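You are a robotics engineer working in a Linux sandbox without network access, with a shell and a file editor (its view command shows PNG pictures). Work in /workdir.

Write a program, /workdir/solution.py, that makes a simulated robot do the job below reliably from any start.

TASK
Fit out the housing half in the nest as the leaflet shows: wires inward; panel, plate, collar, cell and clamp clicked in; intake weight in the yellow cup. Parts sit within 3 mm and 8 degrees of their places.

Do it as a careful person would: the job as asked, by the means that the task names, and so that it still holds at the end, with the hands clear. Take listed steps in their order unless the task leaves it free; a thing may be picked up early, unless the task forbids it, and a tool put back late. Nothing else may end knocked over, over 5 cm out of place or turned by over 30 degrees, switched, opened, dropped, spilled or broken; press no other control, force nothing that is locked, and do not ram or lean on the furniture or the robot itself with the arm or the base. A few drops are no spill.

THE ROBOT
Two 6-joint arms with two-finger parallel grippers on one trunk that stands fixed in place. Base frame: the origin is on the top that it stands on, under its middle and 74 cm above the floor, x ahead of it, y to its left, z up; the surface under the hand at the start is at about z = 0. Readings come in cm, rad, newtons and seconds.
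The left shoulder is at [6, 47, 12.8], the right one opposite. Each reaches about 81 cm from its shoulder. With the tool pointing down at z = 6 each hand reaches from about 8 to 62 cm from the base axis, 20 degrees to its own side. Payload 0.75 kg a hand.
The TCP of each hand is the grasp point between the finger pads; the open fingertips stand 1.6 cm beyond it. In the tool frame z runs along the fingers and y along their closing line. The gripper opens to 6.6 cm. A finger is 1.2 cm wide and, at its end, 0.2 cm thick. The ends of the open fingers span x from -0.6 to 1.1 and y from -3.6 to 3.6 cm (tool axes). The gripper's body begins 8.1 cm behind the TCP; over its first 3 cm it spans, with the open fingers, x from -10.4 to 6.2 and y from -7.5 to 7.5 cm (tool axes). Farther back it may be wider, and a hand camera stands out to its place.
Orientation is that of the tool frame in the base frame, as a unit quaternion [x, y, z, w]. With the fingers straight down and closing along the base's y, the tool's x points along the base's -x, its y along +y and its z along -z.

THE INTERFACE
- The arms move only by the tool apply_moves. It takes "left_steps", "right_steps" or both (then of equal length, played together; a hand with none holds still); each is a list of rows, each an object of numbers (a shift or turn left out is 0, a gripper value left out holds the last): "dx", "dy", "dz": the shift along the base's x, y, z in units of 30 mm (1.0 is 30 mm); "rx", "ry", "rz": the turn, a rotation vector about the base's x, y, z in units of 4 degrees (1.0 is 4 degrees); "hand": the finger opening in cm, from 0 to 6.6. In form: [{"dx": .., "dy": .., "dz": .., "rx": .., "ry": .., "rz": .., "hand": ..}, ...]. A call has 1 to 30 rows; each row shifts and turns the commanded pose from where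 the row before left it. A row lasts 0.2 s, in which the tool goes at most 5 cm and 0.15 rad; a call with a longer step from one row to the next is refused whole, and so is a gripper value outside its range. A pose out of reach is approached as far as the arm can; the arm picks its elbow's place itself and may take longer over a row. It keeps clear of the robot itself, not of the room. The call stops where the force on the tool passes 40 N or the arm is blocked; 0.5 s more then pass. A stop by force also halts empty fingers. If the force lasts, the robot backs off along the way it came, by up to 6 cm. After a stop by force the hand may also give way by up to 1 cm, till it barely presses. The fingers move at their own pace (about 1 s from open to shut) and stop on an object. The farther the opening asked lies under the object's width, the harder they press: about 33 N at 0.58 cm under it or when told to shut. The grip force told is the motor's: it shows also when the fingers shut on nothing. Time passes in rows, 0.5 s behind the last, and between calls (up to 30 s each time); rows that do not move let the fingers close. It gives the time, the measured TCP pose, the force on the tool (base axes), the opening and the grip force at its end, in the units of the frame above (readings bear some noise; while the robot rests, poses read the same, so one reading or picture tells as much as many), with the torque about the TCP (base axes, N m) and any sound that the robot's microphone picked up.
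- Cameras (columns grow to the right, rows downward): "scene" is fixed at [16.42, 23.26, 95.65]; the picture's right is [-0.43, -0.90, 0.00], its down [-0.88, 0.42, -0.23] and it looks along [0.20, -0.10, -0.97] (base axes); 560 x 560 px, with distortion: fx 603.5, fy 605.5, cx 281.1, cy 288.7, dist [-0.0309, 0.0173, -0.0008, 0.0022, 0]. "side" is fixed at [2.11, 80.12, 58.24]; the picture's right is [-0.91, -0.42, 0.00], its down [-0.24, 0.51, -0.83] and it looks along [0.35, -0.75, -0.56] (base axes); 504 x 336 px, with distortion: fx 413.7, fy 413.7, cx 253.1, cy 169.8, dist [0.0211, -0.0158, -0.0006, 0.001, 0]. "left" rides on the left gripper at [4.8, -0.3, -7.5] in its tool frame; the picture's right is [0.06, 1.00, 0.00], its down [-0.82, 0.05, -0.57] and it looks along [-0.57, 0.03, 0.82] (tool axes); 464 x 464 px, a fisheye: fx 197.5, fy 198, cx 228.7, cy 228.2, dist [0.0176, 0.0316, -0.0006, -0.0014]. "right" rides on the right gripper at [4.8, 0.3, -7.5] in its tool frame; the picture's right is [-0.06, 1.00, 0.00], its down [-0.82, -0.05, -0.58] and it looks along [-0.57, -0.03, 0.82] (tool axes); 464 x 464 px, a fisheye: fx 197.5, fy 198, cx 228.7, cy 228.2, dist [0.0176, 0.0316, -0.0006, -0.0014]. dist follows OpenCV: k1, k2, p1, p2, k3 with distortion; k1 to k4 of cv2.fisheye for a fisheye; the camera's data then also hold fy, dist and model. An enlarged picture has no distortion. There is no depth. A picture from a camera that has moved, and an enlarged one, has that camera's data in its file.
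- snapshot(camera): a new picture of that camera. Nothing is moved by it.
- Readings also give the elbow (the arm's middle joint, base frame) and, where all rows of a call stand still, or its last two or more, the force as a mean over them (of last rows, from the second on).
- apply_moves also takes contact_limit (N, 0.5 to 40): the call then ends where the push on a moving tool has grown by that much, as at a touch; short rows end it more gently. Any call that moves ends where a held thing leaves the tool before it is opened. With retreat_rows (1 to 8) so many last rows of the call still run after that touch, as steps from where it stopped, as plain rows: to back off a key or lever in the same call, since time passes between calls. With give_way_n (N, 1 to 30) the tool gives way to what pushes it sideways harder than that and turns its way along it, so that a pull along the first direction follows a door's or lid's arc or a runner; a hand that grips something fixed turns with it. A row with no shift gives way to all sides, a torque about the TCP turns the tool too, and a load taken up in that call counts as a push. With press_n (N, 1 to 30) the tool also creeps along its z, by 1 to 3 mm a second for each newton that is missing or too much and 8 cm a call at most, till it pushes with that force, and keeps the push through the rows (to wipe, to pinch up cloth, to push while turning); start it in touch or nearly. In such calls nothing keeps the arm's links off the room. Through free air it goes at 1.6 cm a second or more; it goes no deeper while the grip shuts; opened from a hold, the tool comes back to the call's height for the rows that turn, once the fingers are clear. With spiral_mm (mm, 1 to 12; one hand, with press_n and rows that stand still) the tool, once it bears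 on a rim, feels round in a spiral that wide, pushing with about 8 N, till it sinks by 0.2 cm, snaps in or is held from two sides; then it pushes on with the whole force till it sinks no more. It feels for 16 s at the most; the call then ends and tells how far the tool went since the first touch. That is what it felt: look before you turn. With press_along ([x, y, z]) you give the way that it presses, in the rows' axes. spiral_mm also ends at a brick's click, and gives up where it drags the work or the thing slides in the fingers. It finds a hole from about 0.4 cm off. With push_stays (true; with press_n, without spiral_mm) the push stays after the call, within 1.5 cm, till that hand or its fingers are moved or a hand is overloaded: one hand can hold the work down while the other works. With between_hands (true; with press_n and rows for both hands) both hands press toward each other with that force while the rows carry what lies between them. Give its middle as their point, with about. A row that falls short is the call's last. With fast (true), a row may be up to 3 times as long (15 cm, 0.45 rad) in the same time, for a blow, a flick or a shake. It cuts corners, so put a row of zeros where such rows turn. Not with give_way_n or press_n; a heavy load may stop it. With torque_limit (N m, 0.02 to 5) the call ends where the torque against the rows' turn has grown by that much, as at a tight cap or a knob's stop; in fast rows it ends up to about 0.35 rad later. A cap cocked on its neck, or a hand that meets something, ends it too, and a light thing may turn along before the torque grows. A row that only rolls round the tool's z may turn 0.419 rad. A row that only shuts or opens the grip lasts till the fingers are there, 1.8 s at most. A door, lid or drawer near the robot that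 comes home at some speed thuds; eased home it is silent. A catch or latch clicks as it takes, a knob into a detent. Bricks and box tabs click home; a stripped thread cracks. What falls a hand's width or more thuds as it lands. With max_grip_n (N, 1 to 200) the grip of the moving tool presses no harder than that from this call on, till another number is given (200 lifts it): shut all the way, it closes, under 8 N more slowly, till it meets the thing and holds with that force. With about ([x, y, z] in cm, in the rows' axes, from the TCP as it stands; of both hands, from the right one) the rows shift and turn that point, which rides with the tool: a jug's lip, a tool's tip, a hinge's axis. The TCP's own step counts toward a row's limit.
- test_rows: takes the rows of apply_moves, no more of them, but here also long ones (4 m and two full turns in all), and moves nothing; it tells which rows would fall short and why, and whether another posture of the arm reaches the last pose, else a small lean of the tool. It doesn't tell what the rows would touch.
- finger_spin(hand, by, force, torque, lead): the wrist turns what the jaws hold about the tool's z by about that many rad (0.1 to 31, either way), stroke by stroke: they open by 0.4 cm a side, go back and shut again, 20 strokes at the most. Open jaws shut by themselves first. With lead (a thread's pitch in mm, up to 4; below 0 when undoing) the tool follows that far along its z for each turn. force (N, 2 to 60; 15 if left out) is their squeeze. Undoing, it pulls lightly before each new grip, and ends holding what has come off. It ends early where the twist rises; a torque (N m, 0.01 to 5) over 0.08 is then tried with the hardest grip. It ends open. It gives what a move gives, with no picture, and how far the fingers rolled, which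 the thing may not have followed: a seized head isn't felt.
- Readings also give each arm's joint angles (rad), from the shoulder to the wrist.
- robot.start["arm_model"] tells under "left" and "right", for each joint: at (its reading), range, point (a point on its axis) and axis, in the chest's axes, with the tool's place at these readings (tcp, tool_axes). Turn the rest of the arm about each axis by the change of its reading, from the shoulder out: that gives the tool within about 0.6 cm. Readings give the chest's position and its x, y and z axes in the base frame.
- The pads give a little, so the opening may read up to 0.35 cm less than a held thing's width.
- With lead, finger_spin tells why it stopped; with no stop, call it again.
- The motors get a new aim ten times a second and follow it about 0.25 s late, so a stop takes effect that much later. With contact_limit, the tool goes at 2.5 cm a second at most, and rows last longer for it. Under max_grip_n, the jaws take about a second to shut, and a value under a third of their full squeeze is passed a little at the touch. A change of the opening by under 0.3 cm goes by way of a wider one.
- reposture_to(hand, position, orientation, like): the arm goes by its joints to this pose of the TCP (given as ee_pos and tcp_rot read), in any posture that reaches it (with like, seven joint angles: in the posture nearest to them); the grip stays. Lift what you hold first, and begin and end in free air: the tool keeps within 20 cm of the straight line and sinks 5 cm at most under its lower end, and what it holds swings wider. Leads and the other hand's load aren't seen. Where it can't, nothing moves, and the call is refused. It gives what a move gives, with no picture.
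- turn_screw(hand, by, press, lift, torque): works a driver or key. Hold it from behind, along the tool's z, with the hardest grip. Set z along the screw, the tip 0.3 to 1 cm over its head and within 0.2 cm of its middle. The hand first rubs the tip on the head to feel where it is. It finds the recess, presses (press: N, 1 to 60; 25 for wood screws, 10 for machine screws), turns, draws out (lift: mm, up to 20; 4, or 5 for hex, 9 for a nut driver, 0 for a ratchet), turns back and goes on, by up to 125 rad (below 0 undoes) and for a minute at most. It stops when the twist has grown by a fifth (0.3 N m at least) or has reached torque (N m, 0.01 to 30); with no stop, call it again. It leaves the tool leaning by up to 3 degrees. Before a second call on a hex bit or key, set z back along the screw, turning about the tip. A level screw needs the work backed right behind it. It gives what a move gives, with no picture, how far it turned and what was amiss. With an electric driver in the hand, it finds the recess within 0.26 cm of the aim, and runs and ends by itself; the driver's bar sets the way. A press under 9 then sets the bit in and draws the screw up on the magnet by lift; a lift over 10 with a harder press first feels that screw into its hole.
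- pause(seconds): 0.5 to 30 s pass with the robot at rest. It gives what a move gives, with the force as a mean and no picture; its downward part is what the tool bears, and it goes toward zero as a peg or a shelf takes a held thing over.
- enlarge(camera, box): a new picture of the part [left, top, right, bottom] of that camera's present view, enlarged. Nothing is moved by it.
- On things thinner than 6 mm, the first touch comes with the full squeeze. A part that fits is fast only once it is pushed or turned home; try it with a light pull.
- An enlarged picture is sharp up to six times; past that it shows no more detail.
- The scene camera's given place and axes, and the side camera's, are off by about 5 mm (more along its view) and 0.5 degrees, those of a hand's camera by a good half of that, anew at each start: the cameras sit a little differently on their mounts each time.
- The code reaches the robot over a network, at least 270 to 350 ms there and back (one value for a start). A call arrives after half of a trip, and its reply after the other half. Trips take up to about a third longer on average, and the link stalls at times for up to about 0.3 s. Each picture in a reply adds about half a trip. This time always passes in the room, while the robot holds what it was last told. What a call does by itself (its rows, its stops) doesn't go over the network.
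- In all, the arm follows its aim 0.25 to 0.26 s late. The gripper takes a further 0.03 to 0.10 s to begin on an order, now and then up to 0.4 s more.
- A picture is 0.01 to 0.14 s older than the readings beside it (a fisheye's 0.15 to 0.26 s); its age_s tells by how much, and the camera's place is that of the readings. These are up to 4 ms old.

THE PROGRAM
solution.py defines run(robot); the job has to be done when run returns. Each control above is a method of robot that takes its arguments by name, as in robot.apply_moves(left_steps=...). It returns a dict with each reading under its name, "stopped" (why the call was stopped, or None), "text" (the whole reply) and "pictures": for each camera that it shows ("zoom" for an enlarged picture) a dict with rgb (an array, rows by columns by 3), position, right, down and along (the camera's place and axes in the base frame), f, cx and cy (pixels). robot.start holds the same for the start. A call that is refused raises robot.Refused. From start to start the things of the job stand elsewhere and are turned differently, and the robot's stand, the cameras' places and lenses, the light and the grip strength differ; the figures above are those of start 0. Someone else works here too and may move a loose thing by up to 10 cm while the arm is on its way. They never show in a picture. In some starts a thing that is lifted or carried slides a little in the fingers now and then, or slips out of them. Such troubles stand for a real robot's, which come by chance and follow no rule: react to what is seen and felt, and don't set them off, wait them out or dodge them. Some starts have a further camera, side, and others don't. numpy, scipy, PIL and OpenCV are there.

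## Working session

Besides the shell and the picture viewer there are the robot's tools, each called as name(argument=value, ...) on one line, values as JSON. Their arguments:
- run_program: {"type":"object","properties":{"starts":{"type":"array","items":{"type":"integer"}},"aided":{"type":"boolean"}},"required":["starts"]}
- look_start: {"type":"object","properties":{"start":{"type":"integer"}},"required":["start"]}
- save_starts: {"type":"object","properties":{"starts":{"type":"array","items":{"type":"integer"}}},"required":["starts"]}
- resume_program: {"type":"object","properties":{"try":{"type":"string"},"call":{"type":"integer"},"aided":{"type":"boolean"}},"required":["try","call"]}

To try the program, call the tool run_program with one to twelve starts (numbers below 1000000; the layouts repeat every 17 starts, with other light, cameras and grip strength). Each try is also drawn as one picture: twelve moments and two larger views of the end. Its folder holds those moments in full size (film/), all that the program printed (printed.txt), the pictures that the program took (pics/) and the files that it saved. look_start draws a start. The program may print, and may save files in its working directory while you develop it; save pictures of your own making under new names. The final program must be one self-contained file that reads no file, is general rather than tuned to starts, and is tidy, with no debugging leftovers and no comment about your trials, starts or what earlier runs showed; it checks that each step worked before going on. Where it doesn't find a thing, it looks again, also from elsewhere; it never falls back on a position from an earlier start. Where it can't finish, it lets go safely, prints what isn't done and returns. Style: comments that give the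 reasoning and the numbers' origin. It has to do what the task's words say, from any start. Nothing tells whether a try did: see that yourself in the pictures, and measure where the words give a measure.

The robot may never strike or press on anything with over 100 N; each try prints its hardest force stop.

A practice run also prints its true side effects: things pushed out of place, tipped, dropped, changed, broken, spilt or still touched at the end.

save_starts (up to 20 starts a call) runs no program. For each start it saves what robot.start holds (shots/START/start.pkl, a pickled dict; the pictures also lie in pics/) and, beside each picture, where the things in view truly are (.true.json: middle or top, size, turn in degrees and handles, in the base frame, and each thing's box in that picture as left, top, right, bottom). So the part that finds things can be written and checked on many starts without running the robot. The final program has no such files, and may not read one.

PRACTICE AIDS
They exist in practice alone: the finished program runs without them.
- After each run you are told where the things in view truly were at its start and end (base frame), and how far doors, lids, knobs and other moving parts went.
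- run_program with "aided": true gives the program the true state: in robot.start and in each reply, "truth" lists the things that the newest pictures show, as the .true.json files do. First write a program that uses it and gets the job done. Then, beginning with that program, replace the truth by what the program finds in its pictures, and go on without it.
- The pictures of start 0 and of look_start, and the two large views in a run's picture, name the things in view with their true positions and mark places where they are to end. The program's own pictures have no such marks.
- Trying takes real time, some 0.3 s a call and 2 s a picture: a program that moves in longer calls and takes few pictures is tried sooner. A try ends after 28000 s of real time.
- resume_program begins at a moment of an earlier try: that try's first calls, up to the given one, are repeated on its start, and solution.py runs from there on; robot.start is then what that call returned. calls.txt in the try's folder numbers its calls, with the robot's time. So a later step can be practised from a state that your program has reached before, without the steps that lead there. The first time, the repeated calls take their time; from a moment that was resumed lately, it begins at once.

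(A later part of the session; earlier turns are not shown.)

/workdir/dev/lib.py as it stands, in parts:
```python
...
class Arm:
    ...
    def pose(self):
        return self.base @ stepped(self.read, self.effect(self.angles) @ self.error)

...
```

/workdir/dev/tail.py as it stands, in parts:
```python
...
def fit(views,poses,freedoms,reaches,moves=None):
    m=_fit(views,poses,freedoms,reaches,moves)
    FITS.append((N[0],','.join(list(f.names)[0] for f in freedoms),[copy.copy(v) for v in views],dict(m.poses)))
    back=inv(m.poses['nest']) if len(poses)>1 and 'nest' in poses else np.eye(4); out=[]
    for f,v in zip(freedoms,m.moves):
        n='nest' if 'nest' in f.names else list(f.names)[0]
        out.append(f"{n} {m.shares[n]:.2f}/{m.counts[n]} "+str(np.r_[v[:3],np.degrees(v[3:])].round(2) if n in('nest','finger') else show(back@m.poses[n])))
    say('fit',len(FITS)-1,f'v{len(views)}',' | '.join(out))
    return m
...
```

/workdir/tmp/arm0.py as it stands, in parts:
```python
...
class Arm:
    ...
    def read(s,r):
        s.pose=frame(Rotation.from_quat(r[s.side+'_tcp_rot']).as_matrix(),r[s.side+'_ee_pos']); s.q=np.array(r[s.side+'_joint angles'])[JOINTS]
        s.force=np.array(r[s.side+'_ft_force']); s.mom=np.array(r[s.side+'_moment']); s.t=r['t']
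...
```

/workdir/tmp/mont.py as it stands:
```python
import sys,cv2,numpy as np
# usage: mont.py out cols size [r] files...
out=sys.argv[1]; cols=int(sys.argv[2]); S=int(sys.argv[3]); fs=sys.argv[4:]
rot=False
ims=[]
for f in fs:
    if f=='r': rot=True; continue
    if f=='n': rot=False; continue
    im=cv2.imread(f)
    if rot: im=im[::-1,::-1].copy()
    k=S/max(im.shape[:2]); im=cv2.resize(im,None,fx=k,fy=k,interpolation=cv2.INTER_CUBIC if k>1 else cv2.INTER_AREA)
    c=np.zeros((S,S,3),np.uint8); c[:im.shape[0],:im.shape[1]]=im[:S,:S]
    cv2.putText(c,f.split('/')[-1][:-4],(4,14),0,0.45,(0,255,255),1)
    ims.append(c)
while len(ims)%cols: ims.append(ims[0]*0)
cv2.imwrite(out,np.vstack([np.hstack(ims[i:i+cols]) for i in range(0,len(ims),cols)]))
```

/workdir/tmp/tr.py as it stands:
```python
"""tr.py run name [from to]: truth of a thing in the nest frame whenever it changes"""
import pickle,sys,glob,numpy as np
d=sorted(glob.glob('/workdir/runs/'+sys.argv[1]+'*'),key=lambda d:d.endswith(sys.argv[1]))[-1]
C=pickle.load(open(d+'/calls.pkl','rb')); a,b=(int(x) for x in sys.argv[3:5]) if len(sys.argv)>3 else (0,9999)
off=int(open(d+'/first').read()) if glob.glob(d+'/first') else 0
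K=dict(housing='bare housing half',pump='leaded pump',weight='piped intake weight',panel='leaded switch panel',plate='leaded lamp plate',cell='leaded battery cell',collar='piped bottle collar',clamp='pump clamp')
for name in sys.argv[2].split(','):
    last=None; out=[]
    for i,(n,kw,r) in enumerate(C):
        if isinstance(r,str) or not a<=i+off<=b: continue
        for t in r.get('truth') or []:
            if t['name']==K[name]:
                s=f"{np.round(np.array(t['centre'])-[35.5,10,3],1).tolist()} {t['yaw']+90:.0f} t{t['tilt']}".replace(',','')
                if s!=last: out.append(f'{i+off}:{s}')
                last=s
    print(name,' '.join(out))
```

run_program(starts=[1,2,3,4,8,10,11,12], aided=true)

```text
start 1: the program did not end by itself; ended at 404 s after 145 calls; force stops 0; side effects: fit clamp is still touched; picture: runs/030_start1/film.png
truly, at the start (base frame, cm): bare housing half middle [28.1, 35.5, 0.8], turned -84.0 degrees; leaded pump middle [46.7, 9.7, 3.0], turned -90.0 degrees; piped intake weight middle [40.7, -3.6, 1.7], turned 90.0 degrees; leaded switch panel middle [46.7, 19.4, 3.0], turned -90.0 degrees; leaded lamp plate middle [46.7, 0.5, 3.0], turned -90.0 degrees; leaded battery cell middle [41.7, 13.8, 2.5], turned -180.0 degrees; piped bottle collar middle [44.3, 4.2, 3.0], turned -90.0 degrees; pump clamp middle [26.8, 30.6, 1.3], turned -67.0 degrees; crank case middle [35.5, -13.5, 3.6], turned -90.0 degrees; large motor middle [44.0, -13.5, 3.2], turned -90.0 degrees; short intake tube middle [41.2, 1.4, 2.0]; diaphragm holder middle [27.0, -16.5, 0.7], turned -90.0 degrees; wobble plate middle [37.0, -21.5, 0.9], turned -90.0 degrees; short feed tube middle [46.9, 5.0, 3.3]; brass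 cam middle [45.0, -21.5, 0.6], turned -90.0 degrees; black cell wire middle [43.6, 11.7, 1.7]
truly, at the end (base frame, cm): bare housing half middle [29.7, 10.0, 2.0], turned -89.0 degrees; leaded pump middle [35.7, 9.8, 3.0], turned -89.0 degrees; piped intake weight middle [31.9, -3.6, 1.7], turned 110.0 degrees; leaded switch panel middle [46.7, 19.4, 3.0], turned -90.0 degrees; leaded lamp plate middle [46.7, 0.5, 3.0], turned -90.0 degrees; leaded battery cell middle [25.7, 18.1, 2.6], turned -89.0 degrees; piped bottle collar middle [33.3, 4.2, 3.0], turned -89.0 degrees; pump clamp middle [28.3, 31.0, 2.8], turned -151.0 degrees; red cell wire middle [37.3, 17.7, 2.8]; black cell wire middle [37.8, 16.8, 2.9]; black motor wire middle [41.1, 15.9, 3.2]; red motor wire middle [42.7, 15.6, 3.1]; short feed tube middle [36.0, 5.0, 3.3]; black lamp wire middle [51.1, 11.0, 1.9]; short intake tube middle [31.0, 1.3, 2.0]; red lamp wire middle [51.7, 11.0, 1.7]
DROP clamp from [-3.7  9.9  6. ] to [-2.3 17.9 -2.2] 68 t90
seat_clamp induced

start 2: the program ran to its end; ended at 684 s after 221 calls; force stops 0; side effects: none; picture: runs/030_start2/film.png
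truly, at the start (base frame, cm): bare housing half middle [40.2, 36.0, 0.8], turned -92.0 degrees; leaded pump middle [46.7, 9.7, 3.0], turned -90.0 degrees; piped intake weight middle [40.7, -3.6, 1.7], turned 90.0 degrees; leaded switch panel middle [46.7, 19.4, 3.0], turned -90.0 degrees; leaded lamp plate middle [46.7, 0.5, 3.0], turned -90.0 degrees; leaded battery cell middle [41.7, 13.8, 2.5], turned -180.0 degrees; piped bottle collar middle [44.3, 4.2, 3.0], turned -90.0 degrees; pump clamp middle [25.4, 33.0, 1.3], turned -85.0 degrees; short intake tube middle [41.2, 1.4, 2.0]; crank case middle [35.5, -13.5, 3.6], turned -90.0 degrees; black motor wire middle [48.7, 16.5, 2.2]; diaphragm holder middle [27.0, -16.5, 0.7], turned -90.0 degrees; red cell wire middle [43.4, 12.2, 1.7]; red motor wire middle [49.8, 16.5, 2.0]; black cell wire middle [43.6, 11.7, 1.7]; large motor middle [44.0, -13.5, 3.2], turned -90.0 degrees
truly, at the end (base frame, cm): bare housing half middle [29.5, 10.1, 2.0], turned -90.0 degrees; leaded pump middle [35.4, 9.8, 3.0], turned -90.0 degrees; piped intake weight middle [29.4, -3.6, 1.7], turned 90.0 degrees; leaded switch panel middle [37.5, 24.9, 0.4], turned -82.0 degrees; leaded lamp plate middle [46.8, 0.6, 3.0], turned -89.0 degrees; leaded battery cell middle [25.6, 18.4, 2.6], turned -90.0 degrees; piped bottle collar middle [33.0, 4.3, 3.0], turned -89.0 degrees; pump clamp middle [35.4, 11.4, 3.4], turned -90.0 degrees; diaphragm holder middle [27.0, -16.5, 0.7], turned -90.0 degrees; wobble plate middle [37.0, -21.5, 0.9], turned -90.0 degrees; crank case middle [35.5, -13.5, 3.6], turned -90.0 degrees; brass cam middle [45.0, -21.5, 0.6], turned -90.0 degrees; valve plate middle [44.5, -43.5, 0.6], turned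 -90.0 degrees; large motor middle [44.0, -13.5, 3.2], turned -90.0 degrees; pump head middle [44.5, -52.5, 1.2], turned -90.0 degrees; short intake tube middle [30.0, 1.5, 2.0]
DROP cell from [6.1 3.9 0.7] to [ 6.1  3.6 -0.5] 270 t28
seat_cell induced
seat_cell stopped in row 2 (left hand): the held thing left the tool; the commanded pose is now the measured one
DROP panel from [1.4 9.7 8.7] to [ 2.  14.9 -2.6] 8 t90
seat_panel induced
seat_panel the panel lies out of the fingers' reach
seat_panel the panel lies out of the fingers' reach
seat_panel the panel lies out of the fingers' reach
Not done: panel, plate

start 3: the program ran to its end; ended at 640 s after 197 calls; force stops 0; side effects: none; picture: runs/030_start3/film.png
truly, at the start (base frame, cm): bare housing half middle [35.5, 35.7, 0.8], turned -95.0 degrees; leaded pump middle [46.7, 9.7, 3.0], turned -90.0 degrees; piped intake weight middle [40.7, -3.6, 1.7], turned 90.0 degrees; leaded switch panel middle [46.7, 19.4, 3.0], turned -90.0 degrees; leaded lamp plate middle [46.7, 0.5, 3.0], turned -90.0 degrees; leaded battery cell middle [41.7, 13.8, 2.5], turned -180.0 degrees; piped bottle collar middle [44.3, 4.2, 3.0], turned -90.0 degrees; pump clamp middle [14.9, 25.1, 1.3], turned -107.0 degrees; crank case middle [35.5, -13.5, 3.6], turned -90.0 degrees; short intake tube middle [41.2, 1.4, 2.0]; red cell wire middle [43.4, 12.2, 1.7]; diaphragm holder middle [27.0, -16.5, 0.7], turned -90.0 degrees; black motor wire middle [48.7, 16.5, 2.2]; black cell wire middle [43.6, 11.7, 1.7]; red motor wire middle [49.8, 16.5, 2.0]; large motor middle [44.0, -13.5, 3.2], turned -90.0 degrees
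truly, at the end (base frame, cm): bare housing half middle [29.5, 10.0, 2.0], turned -90.0 degrees; leaded pump middle [35.4, 9.7, 3.0], turned -91.0 degrees; piped intake weight middle [29.6, -3.7, 1.7], turned 92.0 degrees; leaded switch panel middle [46.6, 19.4, 3.0], turned -92.0 degrees; leaded lamp plate middle [46.7, 0.5, 3.0], turned -90.0 degrees; leaded battery cell middle [25.6, 18.2, 2.6], turned -90.0 degrees; piped bottle collar middle [33.0, 4.2, 3.0], turned -89.0 degrees; pump clamp middle [14.9, 25.1, 1.3], turned -107.0 degrees; diaphragm holder middle [27.0, -16.5, 0.7], turned -90.0 degrees; wobble plate middle [37.0, -21.5, 0.9], turned -90.0 degrees; crank case middle [35.5, -13.5, 3.6], turned -90.0 degrees; brass cam middle [45.0, -21.5, 0.6], turned -90.0 degrees; large motor middle [44.0, -13.5, 3.2], turned -90.0 degrees; short intake tube middle [30.0, 1.3, 2.0]
seat_housing the housing does not sit in the nest
seat_collar stopped in row 1 (left hand): the held thing left the tool; the commanded pose is now the measured one
seat_clamp the clamp is not in sight
seat_clamp the clamp is not in sight
seat_clamp the clamp is not in sight
seat_clamp the clamp is not in sight
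Not done: clamp, weight, panel, plate

start 4: the program ran to its end; ended at 997 s after 306 calls; force stops 0; side effects: none; picture: runs/030_start4/film.png
truly, at the start (base frame, cm): bare housing half middle [28.2, 35.2, 0.8], turned -101.0 degrees; leaded pump middle [46.7, 9.7, 3.0], turned -90.0 degrees; piped intake weight middle [40.7, -3.6, 1.7], turned 90.0 degrees; leaded switch panel middle [46.7, 19.4, 3.0], turned -90.0 degrees; leaded lamp plate middle [46.7, 0.5, 3.0], turned -90.0 degrees; leaded battery cell middle [41.7, 13.8, 2.5], turned -180.0 degrees; piped bottle collar middle [44.3, 4.2, 3.0], turned -90.0 degrees; pump clamp middle [13.1, 17.2, 1.3], turned -115.0 degrees; short intake tube middle [41.2, 1.4, 2.0]; crank case middle [35.5, -13.5, 3.6], turned -90.0 degrees; large motor middle [44.0, -13.5, 3.2], turned -90.0 degrees; short feed tube middle [46.9, 5.0, 3.3]; diaphragm holder middle [27.0, -16.5, 0.7], turned -90.0 degrees; wobble plate middle [37.0, -21.5, 0.9], turned -90.0 degrees; black cell wire middle [43.6, 11.7, 1.7]; red cell wire middle [43.4, 12.2, 1.7]
truly, at the end (base frame, cm): bare housing half middle [29.5, 10.1, 2.0], turned -90.0 degrees; leaded pump middle [35.4, 9.8, 3.0], turned -90.0 degrees; piped intake weight middle [29.5, -3.6, 1.7], turned 91.0 degrees; leaded switch panel middle [35.4, 19.5, 3.0], turned -89.0 degrees; leaded lamp plate middle [46.8, 0.6, 3.0], turned -89.0 degrees; leaded battery cell middle [25.5, 18.3, 2.6], turned -90.0 degrees; piped bottle collar middle [33.0, 4.3, 3.0], turned -89.0 degrees; pump clamp middle [35.4, 11.4, 3.4], turned -90.0 degrees; diaphragm holder middle [27.0, -16.5, 0.7], turned -90.0 degrees; wobble plate middle [37.0, -21.5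, 0.9], turned -90.0 degrees; crank case middle [35.5, -13.5, 3.6], turned -90.0 degrees; brass cam middle [45.0, -21.5, 0.6], turned -90.0 degrees; valve plate middle [44.5, -43.5, 0.6], turned -90.0 degrees; large motor middle [44.0, -13.5, 3.2], turned -90.0 degrees; pump head middle [44.5, -52.5, 1.2], turned -90.0 degrees; short intake tube middle [30.0, 1.5, 2.1]
DROP cell from [-3.8  6.6  3.5] to [-3.6  6.   0.3] -44 t12
seat_cell induced
seat_cell the fingers missed the cell
DROP panel from [10.7  9.2  3.6] to [10.3 11.5 -0.3] -16 t5
seat_panel induced
seat_plate stopped in row 4 (left hand): the held thing left the tool; the commanded pose is now the measured one
seat_plate the plate lies out of the fingers' reach
seat_plate the plate lies out of the fingers' reach
seat_plate the plate lies out of the fingers' reach
Not done: plate

start 8: the program ran to its end; ended at 642 s after 198 calls; force stops 0; side effects: none; picture: runs/030_start8/film.png
truly, at the start (base frame, cm): bare housing half middle [32.3, 34.7, 0.8], turned -85.0 degrees; leaded pump middle [46.7, 9.7, 3.0], turned -90.0 degrees; piped intake weight middle [40.7, -3.6, 1.7], turned 90.0 degrees; leaded switch panel middle [46.7, 19.4, 3.0], turned -90.0 degrees; leaded lamp plate middle [46.7, 0.5, 3.0], turned -90.0 degrees; leaded battery cell middle [41.7, 13.8, 2.5], turned -180.0 degrees; piped bottle collar middle [44.3, 4.2, 3.0], turned -90.0 degrees; pump clamp middle [13.1, 20.0, 1.3], turned -76.0 degrees; short intake tube middle [41.2, 1.4, 2.0]; short feed tube middle [46.9, 5.0, 3.3]; crank case middle [35.5, -13.5, 3.6], turned -90.0 degrees; large motor middle [44.0, -13.5, 3.2], turned -90.0 degrees; black cell wire middle [43.6, 11.7, 1.7]; red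 cell wire middle [43.4, 12.2, 1.7]; diaphragm holder middle [27.0, -16.5, 0.7], turned -90.0 degrees; wobble plate middle [37.0, -21.5, 0.9], turned -90.0 degrees
truly, at the end (base frame, cm): bare housing half middle [29.5, 10.1, 2.0], turned -90.0 degrees; leaded pump middle [35.5, 9.9, 3.0], turned -90.0 degrees; piped intake weight middle [29.6, -3.7, 1.7], turned 90.0 degrees; leaded switch panel middle [41.4, 21.6, 1.4], turned 8.0 degrees; leaded lamp plate middle [46.8, 0.5, 3.0], turned -90.0 degrees; leaded battery cell middle [25.6, 18.3, 2.5], turned -90.0 degrees; piped bottle collar middle [33.1, 4.3, 3.0], turned -88.0 degrees; pump clamp middle [35.5, 11.4, 3.4], turned -90.0 degrees; diaphragm holder middle [27.0, -16.5, 0.7], turned -90.0 degrees; wobble plate middle [37.0, -21.5, 0.9], turned -90.0 degrees; crank case middle [35.5, -13.5, 3.6], turned -90.0 degrees; brass cam middle [45.0, -21.5, 0.6], turned -90.0 degrees; valve plate middle [44.5, -43.5, 0.6], turned -90.0 degrees; large motor middle [44.0, -13.5, 3.2], turned -90.0 degrees; pump head middle [44.5, -52.5, 1.2], turned -90.0 degrees; short intake tube middle [30.1, 1.4, 1.9]
DROP clamp from [-22.3  10.1   3.9] to [-22.3  10.3  -1.7] 14 t0
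seat_clamp induced
DROP panel from [4.4 9.2 8.1] to [ 5.9 11.6 -1.6] 98 t90
seat_panel induced
seat_panel the panel lies out of the fingers' reach
seat_panel the panel lies out of the fingers' reach
seat_panel the panel lies out of the fingers' reach
Not done: panel, plate

start 10: the program ran to its end; ended at 1162 s after 327 calls; force stops 0; side effects: none; picture: runs/030_start10/film.png
truly, at the start (base frame, cm): bare housing half middle [33.0, 37.4, 0.8], turned -97.0 degrees; leaded pump middle [46.7, 9.7, 3.0], turned -90.0 degrees; piped intake weight middle [40.7, -3.6, 1.7], turned 90.0 degrees; leaded switch panel middle [46.7, 19.4, 3.0], turned -90.0 degrees; leaded lamp plate middle [46.7, 0.5, 3.0], turned -90.0 degrees; leaded battery cell middle [41.7, 13.8, 2.5], turned -180.0 degrees; piped bottle collar middle [44.3, 4.2, 3.0], turned -90.0 degrees; pump clamp middle [26.7, 31.9, 1.3], turned -99.0 degrees; short intake tube middle [41.2, 1.4, 2.0]; crank case middle [35.5, -13.5, 3.6], turned -90.0 degrees; large motor middle [44.0, -13.5, 3.2], turned -90.0 degrees; short feed tube middle [46.9, 5.0, 3.3]; black motor wire middle [48.7, 16.5, 2.2]; red cell wire middle [43.4, 12.2, 1.7]; diaphragm holder middle [27.0, -16.5, 0.7], turned -90.0 degrees; black cell wire middle [43.6, 11.7, 1.7]
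truly, at the end (base frame, cm): bare housing half middle [29.9, 12.3, 2.7], turned -94.0 degrees; leaded pump middle [35.7, 11.6, 4.1], turned -94.0 degrees; piped intake weight middle [29.4, -1.4, 1.8], turned 90.0 degrees; leaded switch panel middle [36.5, 21.4, 4.4], turned 88.0 degrees; leaded lamp plate middle [46.4, 0.8, 3.0], turned -90.0 degrees; leaded battery cell middle [26.6, 20.8, 2.9], turned -94.0 degrees; piped bottle collar middle [32.9, 6.2, 3.9], turned -92.0 degrees; pump clamp middle [35.8, 13.1, 4.5], turned -94.0 degrees; diaphragm holder middle [27.0, -16.5, 0.7], turned -90.0 degrees; wobble plate middle [37.0, -21.5, 0.9], turned -90.0 degrees; crank case middle [35.5, -13.5, 3.6], turned -90.0 degrees; brass cam middle [45.0, -21.5, 0.6], turned -90.0 degrees; valve plate middle [44.5, -43.5, 0.6], turned -90.0 degrees; large motor middle [44.0, -13.5, 3.2], turned -90.0 degrees
DROP clamp from [-8.9 22.   3. ] to [-8.9 22.2 -1.7] -7 t0
seat_clamp induced
DROP panel from [6.3 9.3 7.2] to [ 6.8 13.  -1.9] 180 t114
seat_panel induced
seat_panel the left hand has met something
seat_panel the panel did not click in
seat_panel the panel did not click in
Not done: panel, plate

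start 11: the program ran to its end; ended at 489 s after 168 calls; force stops 0; side effects: none; picture: runs/030_start11/film.png
truly, at the start (base frame, cm): bare housing half middle [26.6, 36.6, 0.8], turned -98.0 degrees; leaded pump middle [46.7, 9.7, 3.0], turned -90.0 degrees; piped intake weight middle [40.7, -3.6, 1.7], turned 90.0 degrees; leaded switch panel middle [46.7, 19.4, 3.0], turned -90.0 degrees; leaded lamp plate middle [46.7, 0.5, 3.0], turned -90.0 degrees; leaded battery cell middle [41.7, 13.8, 2.5], turned -180.0 degrees; piped bottle collar middle [44.3, 4.2, 3.0], turned -90.0 degrees; pump clamp middle [20.4, 32.5, 1.3], turned -112.0 degrees; crank case middle [35.5, -13.5, 3.6], turned -90.0 degrees; large motor middle [44.0, -13.5, 3.2], turned -90.0 degrees; short intake tube middle [41.2, 1.4, 2.0]; diaphragm holder middle [27.0, -16.5, 0.7], turned -90.0 degrees; wobble plate middle [37.0, -21.5, 0.9], turned -90.0 degrees; short feed tube middle [46.9, 5.0, 3.3]; brass cam middle [45.0, -21.5, 0.6], turned -90.0 degrees; red cell wire middle [43.4, 12.2, 1.7]
truly, at the end (base frame, cm): bare housing half middle [29.6, 10.1, 2.0], turned -90.0 degrees; leaded pump middle [35.5, 9.8, 3.0], turned -90.0 degrees; piped intake weight middle [31.9, -3.5, 1.7], turned 111.0 degrees; leaded switch panel middle [46.7, 19.4, 3.0], turned -90.0 degrees; leaded lamp plate middle [46.7, 0.5, 3.0], turned -90.0 degrees; leaded battery cell middle [25.6, 18.3, 2.5], turned -90.0 degrees; piped bottle collar middle [33.1, 4.3, 3.0], turned -89.0 degrees; pump clamp middle [35.5, 11.4, 3.4], turned -90.0 degrees; diaphragm holder middle [27.0, -16.5, 0.7], turned -90.0 degrees; wobble plate middle [37.0, -21.5, 0.9], turned -90.0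 degrees; crank case middle [35.5, -13.5, 3.6], turned -90.0 degrees; brass cam middle [45.0, -21.5, 0.6], turned -90.0 degrees; valve plate middle [44.5, -43.5, 0.6], turned -90.0 degrees; large motor middle [44.0, -13.5, 3.2], turned -90.0 degrees; pump head middle [44.5, -52.5, 1.2], turned -90.0 degrees; short intake tube middle [30.8, 1.4, 1.9]
DROP cell from [6.2 3.9 0.8] to [ 6.3  4.  -0.5] -90 t27
seat_cell induced
seat_weight the weight is not where it should be
seat_weight the weight is not where it should be
seat_weight the weight is not where it should be
seat_weight the weight is not where it should be
Not done: weight, panel, plate

start 12: the program ran to its end; ended at 474 s after 150 calls; force stops 1, the hardest at 40 N; side effects: fit collar is still touched; fit tube is still touched; picture: runs/030_start12/film.png
truly, at the start (base frame, cm): bare housing half middle [40.9, 35.4, 0.8], turned -66.0 degrees; leaded pump middle [46.7, 9.7, 3.0], turned -90.0 degrees; piped intake weight middle [40.7, -3.6, 1.7], turned 90.0 degrees; leaded switch panel middle [46.7, 19.4, 3.0], turned -90.0 degrees; leaded lamp plate middle [46.7, 0.5, 3.0], turned -90.0 degrees; leaded battery cell middle [41.7, 13.8, 2.5], turned -180.0 degrees; piped bottle collar middle [44.3, 4.2, 3.0], turned -90.0 degrees; pump clamp middle [14.6, 17.2, 1.3], turned -116.0 degrees; crank case middle [35.5, -13.5, 3.6], turned -90.0 degrees; large motor middle [44.0, -13.5, 3.2], turned -90.0 degrees; short intake tube middle [41.2, 1.4, 2.0]; diaphragm holder middle [27.0, -16.5, 0.7], turned -90.0 degrees; wobble plate middle [37.0, -21.5, 0.9], turned -90.0 degrees; short feed tube middle [46.9, 5.0, 3.3]; brass cam middle [45.0, -21.5, 0.6], turned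 -90.0 degrees; black cell wire middle [43.6, 11.7, 1.7]
truly, at the end (base frame, cm): bare housing half middle [31.3, -4.5, 2.3], turned -2.0 degrees; leaded pump middle [23.9, -26.1, 20.9], turned -124.0 degrees; piped intake weight middle [30.7, -34.1, 25.3], turned 177.0 degrees; leaded switch panel middle [29.1, -15.8, 4.0], turned -61.0 degrees; leaded lamp plate middle [46.4, 0.1, 3.1], turned -90.0 degrees; leaded battery cell middle [23.0, -8.2, 1.9], turned -1.0 degrees; piped bottle collar middle [23.4, -30.4, 28.3], turned 4.0 degrees; pump clamp middle [14.6, 17.2, 1.3], turned -116.0 degrees; short intake tube middle [25.9, -33.3, 27.2]; short feed tube middle [23.8, -27.6, 26.1]; black motor wire middle [26.6, -20.7, 10.5]; red motor wire middle [27.5, -20.4, 10.8]; diaphragm holder middle [27.0, -16.5, 0.7], turned -90.0 degrees; wobble plate middle [37.0, -21.5, 0.9], turned -90.0 degrees; red cell wire middle [26.4, -11.4, 2.7]; black cell wire middle [27.1, -11.4, 2.8]
seat_collar the collar did not click in
seat_collar the collar did not click in
seat_collar stopped in row 2 (left hand): the held thing left the tool; the commanded pose is now the measured one
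seat_collar stopped in row 28 (left hand): the force on the tool passed its limit at 40 N (the readings are from after the stop); the commanded pose is now the measured one
Not done: collar, pump, clamp, weight, panel, plate
```

```bash
cd /workdir; ls runs/030_start1/ | tr '\n' ' '; cat runs/030_start1/printed.txt | tail; tail -8 runs/030_start1/calls.txt; ./S 030 2>&1 | cut -c1-400 | grep -v "^housing"
```

```text
calls.txt film film.png pics plan_129.pkl printed.txt solution.py state_104.pkl state_22.pkl state_60.pkl state_97.pkl DROP clamp from [-3.7  9.9  6. ] to [-2.3 17.9 -2.2] 68 t90
seat_clamp induced
138 378.7 s apply_moves
139 381.0 s apply_moves
140 387.9 s apply_moves
141 392.9 s apply_moves
142 393.3 s snapshot
143 397.3 s enlarge
144 403.2 s apply_moves
145 403.6 s snapshot
== 030_start1 145 403.6 s sn
grep: /workdir/runs/030_start1/log.txt: No such file or directory
Traceback (most recent call last):
  File "/workdir/tmp/tr.py", line 4, in <module>
    C=pickle.load(open(d+'/calls.pkl','rb')); a,b=(int(x) for x in sys.argv[3:5]) if len(sys.argv)>3 else (0,9999)
                  ~~~~^^^^^^^^^^^^^^^^^^^^^
FileNotFoundError: [Errno 2] No such file or directory: '/workdir/runs/030_start1/calls.pkl'

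== 030_start10 327 1161.6 s e
119 DROP clamp from [-8.9 22. 3.] to [-8.9 22.2 -1.7] -7 t0
152 plan weight [-5.61 -14.34 -1.27 0. 0. 2.62]
152 plan left 0.62 tip [0. 2.3 -0.1] slant 0 0 goal [-6. -14. -1. 0. 0. 0.]
183 DROP panel from [6.3 9.3 7.2] to [6.8 13. -1.9] 180 t114
196 plan panel [6.86 13.02 -2.04 58.06 -0.62 -0.66]
196 plan left 5.64 tip [0. -0.2 -0.3] slant 23 35 goal [11. 9. -0. 0. 0. 0.]
245 seat_panel the left hand has met something
297 press 9 False off [0.17 -0.08 0.64] F [-1.6 0.3 14.5]
298 press 14 False off [0.17 -0.07 0.62] F [-1.6 0.5 15.4]
298 seat_panel the panel did not click in
319 press 9 False off [0.22 -0.01 0.55] F [-4.1 3.6 11.2]
320 press 14 False off [0.27 0. 0.53] F [-0.9 2.5 10.4]
320 seat_panel the panel did not click in
324 Not done: panel, plate
== 030_start11 168 488.7 s en
 45 DROP cell from [6.2 3.9 0.8] to [6.3 4. -0.5] -90 t27
 75 press 9 False off [0.01 0.1 0.1] F [1.1 -1.5 0.1]
146 press 9 False off [-0.02 -0.17 0.5] F [0.3 -0.4 2.5]
153 seat_weight the weight is not where it should be
157 seat_weight the weight is not where it should be
160 seat_weight the weight is not where it should be
163 seat_weight the weight is not where it should be
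165 Not done: weight, panel, plate
== 030_start12 150 473.9 s en
 95 press 9 False off [-0.16 0.05 0.17] F [2.7 4.3 1.9]
 96 press 14 False off [-0.11 0.01 0.13] F [2.8 4.6 4.2]
 96 seat_collar the collar did not click in
116 press 9 False off [-0.41 -0. 0.12] F [-2.5 -4.9 -0.2]
117 press 14 False off [-0.22 0.12 0.17] F [3.1 4.4 1.]
117 seat_collar the collar did not click in
134 seat_collar stopped in row 2 (left hand): the held thing left the tool; the commanded pose is now the measured one
140 TEXT None heard: thud
145 seat_collar stopped in row 28 (left hand): the force on the tool passed its limit at 40 N (the readings are from after the sto
147 Not done: collar, pump, clamp, weight, panel, plate
== 030_start2 221 684.1 s en
 46 DROP cell from [6.1 3.9 0.7] to [6.1 3.6 -0.5] 270 t28
 68 seat_cell stopped in row 2 (left hand): the held thing left the tool; the commanded pose is now the measured one
173 plan weight [-5.73 -14.21 -1.27 0. 0. 2.76]
173 plan left 0.62 tip [0. 2.3 -0.1] slant 0 0 goal [-6. -14. -1. 0. 0. 0.]
203 DROP panel from [1.4 9.7 8.7] to [2. 14.9 -2.6] 8 t90
216 plan panel [2. 14.8 -2.6 93.4 1.57 -36.2]
216 seat_panel the panel lies out of the fingers' reach
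216 plan panel [2. 14.8 -2.6 93.4 1.57 -36.2]
216 seat_panel the panel lies out of the fingers' reach
216 plan panel [2. 14.8 -2.6 93.4 1.57 -36.2]
216 seat_panel the panel lies out of the fingers' reach
218 Not done: panel, plate
== 030_start3 197 639.9 s en
 37 seat_housing the housing does not sit in the nest
 98 seat_collar stopped in row 1 (left hand): the held thing left the tool; the commanded pose is now the measured one
186 seat_clamp the clamp is not in sight
188 seat_clamp the clamp is not in sight
191 seat_clamp the clamp is not in sight
194 seat_clamp the clamp is not in sight
194 Not done: clamp, weight, panel, plate
== 030_start4 306 997.0 s en
 50 DROP cell from [-3.8 6.6 3.5] to [-3.6 6. 0.3] -44 t12
 71 seat_cell the fingers missed the cell
200 plan weight [-5.8 -14.2 -1.27 0. 0. 1.71]
200 plan left 0.62 tip [-0. 2.4 -0.3] slant 10 10 goal [-6. -14. -1. 0. 0. 0.]
237 DROP panel from [10.7 9.2 3.6] to [10.3 11.5 -0.3] -16 t5
287 seat_plate stopped in row 4 (left hand): the held thing left the tool; the commanded pose is now the measured one
301 plan plate [11.4 -9.35 0.31 -7.53 20.39 -1.08]
301 seat_plate the plate lies out of the fingers' reach
301 plan plate [11.4 -9.35 0.31 -7.53 20.39 -1.08]
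301 seat_plate the plate lies out of the fingers' reach
301 plan plate [11.4 -9.35 0.31 -7.53 20.39 -1.08]
301 seat_plate the plate lies out of the fingers' reach
303 Not done: plate
== 030_start8 198 641.5 s en
121 DROP clamp from [-22.3 10.1 3.9] to [-22.3 10.3 -1.7] 14 t0
152 plan weight [-5.82 -14.33 -1.27 0. 0. 1.04]
152 plan left 0.62 tip [0. 2.3 -0.1] slant 5 5 goal [-6. -14. -1. 0. 0. 0.]
180 DROP panel from [4.4 9.2 8.1] to [5.9 11.6 -1.6] 98 t90
193 plan panel [5.92 11.59 -1.65 91.84 0.3 14.44]
193 seat_panel the panel lies out of the fingers' reach
193 plan panel [5.92 11.59 -1.65 91.84 0.3 14.44]
193 seat_panel the panel lies out of the fingers' reach
193 plan panel [5.92 11.59 -1.65 91.84 0.3 14.44]
193 seat_panel the panel lies out of the fingers' reach
195 Not done: panel, plate
```

```bash
cd /workdir && free -m; cat /sys/fs/cgroup/memory.max /sys/fs/cgroup/memory.peak /sys/fs/cgroup/memory.events 2>/dev/null; dmesg 2>/dev/null | tail -3; du -sh runs; df -h /workdir | tail -1
```

```text
               total        used        free      shared  buff/cache   available
Mem:            3987         265        3824          13          40        3721
Swap:              0           0           0
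1.4G	runs
/dev/vda        252G  3.1G   79G   4% /
```

```bash
cd /workdir && cat > LL <<'E'
#!/bin/bash
# LL run from to : compact log
d=$(ls -d /workdir/runs/$1 2>/dev/null || ls -d /workdir/runs/$1* | head -1)
/workdir/L $2 $d | awk -v n=${3:-9999} '$1<=n' | grep -v " v1 housing" | sed 's/ | nest \([0-9.]*\)\/.*/ n\1/; s/housing \([0-9.]*\)\/[0-9]* \[\([-0-9.]* [-0-9.]*\) [-0-9.]* [-0-9.]* [-0-9.]* \([-0-9.]*\)\] |/h\1[\2 \3]/; s/; the commanded pose.*//' | cut -c1-140
E
chmod +x LL; ./LL 030_start12 76 150; python3 tmp/tr.py 030_start12 housing,collar,weight 76 146 | cut -c1-1500
```

```text
 77 settle 2 [-0.05 -0.09 0.27]
 79 fit 31 v2 h0.72[0.1 0.07 -0.5] collar 1.00/141 [8.77 -5.85 -0.02 -0.01 -0.04 -0.27] n0.77
 80 settle 1 [-0.06 0.01 -0.02]
 81 fingers right 0 -> 1.6 tip [8.8 -5.55 0.62 0.19 25.33 -90.04]
 85 fit 33 v2 h0.85[0.16 0.03 -0.19] pump 0.63/136 [0.12 0.08 3.1 -0.87 0.25 -0.22] n0.83
 87 fit 35 v2 h0.89[0.18 -0.01 -0.1] collar 0.02/1 [-2.36 -5.42 2.78 0.14 -0.1 -0.21] n0.90
 88 settle 1 [0.02 0.08 0.07] [-0.06 -0.07 -0.03]
 90 fit 37 v2 h0.86[0.16 0.02 -0.13] pump 0.92/198 [0.12 -0.05 2.02 -1.27 -0.57 -0.59] n0.84
 92 fit 39 v2 h0.90[0.18 -0.01 -0.11] collar 0.05/3 [-2.35 -5.66 1.82 0.11 0.06 -0.22] n0.86
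 94 settle 2 [-0.03 -0.01 0.17] [-0.06 -0.02 0.15]
 95 press 9 False off [-0.16 0.05 0.17] F [2.7 4.3 1.9]
 96 press 14 False off [-0.11 0.01 0.13] F [2.8 4.6 4.2]
 96 PRINT seat_collar the collar did not click in
 97 fingers left 0 -> 2.27 tip [0.18 2.1 0.72 -0.06 23.09 90.09]
 98 fingers right 0 -> 1.6 tip [-2.24 -5.33 0.82 0.25 25.49 -89.69]
102 fit 41 v2 h0.87[0.15 -0.04 0.27] pump 0.95/202 [-0.03 -0.02 2.62 0.69 0.31 0.11] n0.79
104 fit 43 v2 h0.89[0.17 -0.08 0.18] collar 0.00/0 [-2.34 -5.49 2.73 0.4 0.17 0.17] n0.88
106 settle 2 [0.13 0.01 0.07] [0.13 -0.03 -0.04]
108 fit 45 v2 h0.86[0.15 -0.05 0.26] pump 0.92/197 [0.23 -0.18 1.85 0.09 -0.18 0.41] n0.83
110 fit 47 v2 h0.89[0.16 -0.08 0.19] collar 0.02/1 [-2.2 -5.63 1.88 0.02 -0.08 0.16] n0.87
115 settle 5 [0.02 -0.02 -0.06] [-0.05 0 0]
116 press 9 False off [-0.41 0 0.12] F [-2.5 -4.9 -0.2]
117 press 14 False off [-0.22 0.12 0.17] F [3.1 4.4 1]
117 PRINT seat_collar the collar did not click in
118 fingers left 0 -> 2.27 tip [0.13 2.11 0.54 0.15 22.82 89.94]
119 fingers right 0 -> 1.6 tip [-2.33 -5.39 0.84 -0.03 25.44 -89.76]
123 fit 53 v2 h0.69[0.33 -0.05 0.34] pump 0.45/94 [8.22 -2.53 1.75 3.21 0.05 -6.13] n0.62
123 fit 54 v2 h0.69[0.33 -0.05 0.34] pump 0.85/175 [8.19 -2.43 1.54 14.17 0.19 -7.63] n0.63
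125 settle 2 [0.14 -0.1 -0.05]
127 fit 61 v2 h0.60[0.26 -0.11 0.07] pump 0.87/191 [10.84 -0.56 1.39 0.34 0.13 -1.47] n0.52
131 settle 4 [-0.03 -0.02 0.03]
132 fingers left 3.22 -> 3.43 tip [11.41 2.2 -0.23 1.04 36.43 94.06]
134 TEXT stopped in row 2 (left hand): the held thing left the tool
134 PRINT seat_collar stopped in row 2 (left hand): the held thing left the tool
140 TEXT None heard: thud
145 TEXT stopped in row 28 (left hand): the force on the tool passed its limit at 40 N (the readings are from after the stop)
145 PRINT seat_collar stopped in row 28 (left hand): the force on the tool passed its limit at 40 N (the readings are from after the stop)
145 STEP finish
146 TEXT None stops so far: 1, the hardest at 40 N
147 TEXT None stops so far: 1, the hardest at 40 N
147 PRINT Not done: collar, pump, clamp, weight, panel, plate
housing 76:[-5.8 0.0 -1.0] 0 t0 94:[-5.8 -0.1 -1.0] 0 t0 95:[-5.7 0.1 -1.0] 0 t0 96:[-5.7 0.0 -1.0] 0 t0 97:[-5.7 0.1 -1.0] 0 t0 99:[-5.8 -0.1 -1.0] 0 t0 117:[-5.7 0.1 -1.0] 0 t0 121:[-5.6 -0.1 -0.9] 1 t1 134:[-5.6 -0.1 -0.9] 0 t1 138:[-5.7 -0.1 -1.0] 0 t0 140:[-4.4 -14.5 -0.6] 82 t6 141:[-4.2 -14.5 -0.7] 88 t6
collar 76:[8.8 -5.8 0.0] 0 t0 80:[8.9 -5.9 0.0] 1 t1 81:[8.7 -5.9 0.0] 2 t2 82:[8.7 -5.9 4.4] 2 t1 83:[-2.4 -5.7 2.8] 1 t2 88:[-2.4 -5.9 1.8] 1 t1 90:[-2.4 -5.9 1.8] 1 t2 93:[-2.3 -5.8 1.1] 1 t2 94:[-2.4 -5.8 1.1] 1 t1 95:[-2.5 -5.8 0.2] 1 t2 96:[-2.4 -5.8 0.2] 1 t2 97:[-2.4 -5.7 0.2] 1 t2 99:[-2.6 -5.9 3.9] 2 t1 100:[-2.3 -5.7 2.7] 1 t2 102:[-2.3 -5.7 2.8] 1 t2 105:[-2.1 -6.0 1.8] 1 t2 106:[-2.2 -5.9 1.9] 1 t2 111:[-2.2 -6.0 0.8] 1 t2 112:[-2.3 -5.8 1.1] 1 t2 113:[-2.4 -6.0 0.9] 1 t1 114:[-2.1 -5.8 0.9] 1 t2 115:[-2.3 -5.9 1.0] 1 t1 116:[-2.7 -5.9 0.2] 2 t1 117:[-2.5 -5.8 0.2] 1 t1 118:[-2.4 -5.7 0.2] 1 t2 120:[-2.4 -5.7 0.3] 1 t2 121:[0.1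 -6.7 0.6] -1 t3 124:[0.2 -6.7 0.7] -1 t3 125:[0.3 -6.7 0.8] -1 t3 126:[0.4 -6.8 0.9] -1 t3 128:[0.5 -6.8 0.9] -1 t4 132:[0.1 -6.5 0.9] -1 t4 133:[0.1 -6.5 1.0] -1 t4 134:[0.7 -5.7 1.3] 3 t16 135:[0.6 -5.7 1.4] 3 t18 136:[0.5 -5.9 4.2] 3 t19 137:[0.5 -5.8 4.3] 3 t19 138:[0.6 -5.6 4.8] 3 t19 139:[0.5 -7.0 6.6] 3 t19 140:[-12.0 -40.2 25.4] 94 t25 143:[-12.1 -40.3 25.3] 94 t25 145:[-12.1 -40.4 25.3] 94 t25
weight 76:[5.2 -13.6 -1.3] 180 t0 80:[5.2 -13.9 -1.3] 179 t0 82:[5.5 -12.9 -0.2] 183 t31 83:[-5.6 -13.0 -1.0] 182 t22 88:[-5.7 -13.5 -1.1] 181 t13 90:[-5.7 -13.5 -1.1] 181 t14 93:[-5.6 -13.6 -1.2] 181 t8 94:[-5.7 -13.6 -1.2] 182 t8 95:[-5.7 -13.7 -1.3] 182 t1 96:[-5.7 -13.7 -1.3] 181 t1 97:[-5.7 -13.6 -1.3] 181 t1 99:[-5.8 -12.8 -0.7] 182 t31 100:[-5.6 -13.1 -1.0] 182 t22 104:[-5.6 -13.0 -1.0] 182 t22 105:[-5.6 -13.6 -1.1] 181 t14 106:[-5.6 -13.5 -1.1] 181 t14 111:[-5.6 -13.8 -1.2] 181 t5 112:[-5.7 -13.6 -1.2] 182 t8 113:[-5.7 -13.8 -1.2] 181 t6 114:[-5.6 -13.6 -1.2] 180 t6 115:[-5.7 -13.7 -1.2] 181 t6 116:[-5.8 -13.9 -1.3] 183 t1 117:[-5.8 -13.7 -1.3] 182 t0 118:[-5.8 -13.6 -1.3] 182 t0 119:[-5.7 -13.6 -1.3] 182 t1 121:[-6.2 -13.1 -1.2] 162 t11 123:[-6.2 -13.1 -1.2] 162 t10 124:[-6.2 -13.0 -1.2] 161 t11 125:[-6.2 -12.9 -1.2] 161 t10 126:[-6.2 -12.8 -1.2] 160 t11 128:[-6.2 -12.7 -1.2] 160 t11 129:[-6.2 -12.7 -1.2] 160 t12 132:[-6.1 -13.2 -1.2] 158 t7 133:[-6.1 -13.1 -1.2] 158 t7 134:[-5.3 -11.9 -1.1] 160 t9 135:[-5.6 -11.8 -1.1] 156 t10 136:[-4.8 -11.3 -0.7] 156 t34 137:[-4.1 -11.4 -0.8] 165 t37 138:[-3.5 -11.1 -0.5] 172 t43 139:[-3.7 -12.4 1.3] 171 t45 140:[-4.7 -43.7 22.3] 269 t25 141:[-4.7 -44.0 22.5] 266 t23 142:[-4.7 -44.1 22.6] 266 t23 143:[-4.8 -44.1 22.4] 267 t24 145:[-4.8 -44.2 22.4] 266 t23 146:[-4.8 -44.2 22.4] 266 t24
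```

```bash
cd /workdir && python3 - <<'E'
s=open('dev/tail.py').read()
s=s.replace("FITS.append((N[0],','.join(list(f.names)[0] for f in freedoms),[copy.copy(v) for v in views],dict(m.poses)))","FITS.append((N[0],','.join(list(f.names)[0] for f in freedoms),[copy.copy(v) for v in views],dict(m.poses)) if 'REPLAY' in globals() else 0)")
open('dev/tail.py','w').write(s)
E
ls runs/030_start12/pics | grep png | sed -n '28,50p' | tr '\n' ' '; cat tmp/zm.py
```

```text
086_zoom.png 090_left.png 091_zoom.png 097_right.png 098_zoom.png 102_right.png 103_zoom.png 109_left.png 110_zoom.png 111_right.png 113_zoom.png 115_left.png 116_zoom.png 117_right.png 118_zoom.png 129_left.png 130_zoom.png 131_right.png 132_zoom.png 136_left.png 137_zoom.png 138_right.png 139_zoom.png """zm.py run cols size [hand|scene|all] [first] [last]: montage of a run's zooms (the last ones)"""
import glob,json,subprocess,sys
d=sorted(glob.glob('/workdir/runs/'+(sys.argv[1] if sys.argv[1]!='.' else '')+'*'))[-1]
fs=sorted(glob.glob(d+'/pics/*zoom.png'),key=lambda f:int(f.split('/')[-1].split('_')[0])); kind=sys.argv[4]
def cam(f):
    j=json.load(open(f[:-4]+'.json')); return 'scene' if j['position'][2]>60 else 'hand'
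fs=[f for f in fs if kind in('all',cam(f))]; a=int(sys.argv[5]); b=int(sys.argv[6]) if len(sys.argv)>6 else None
subprocess.run(['python3','/workdir/tmp/mont.py','/workdir/tmp/m.png',sys.argv[2],sys.argv[3]]+(['r'] if kind=='hand' else [])+fs[a:b])
```

```bash
cd /workdir && ./R 030_start12 c83 c87 c92 2>&1 | tail -3
```

```text
    im=cv2.imread(g['WHERE'][int(i[1:])])[::-1,::-1,::-1].copy(); cv2.putText(im,i,(4,14),0,.5,(255,255,0),1); ims.append(im); continue
                  ~~~~~~~~~~^^^^^^^^^^^^
KeyError: 83
```

```bash
cd /workdir && ./R 030_start12 c87 c92 c110 2>&1 | tail -3
```

```text
(no output)
```

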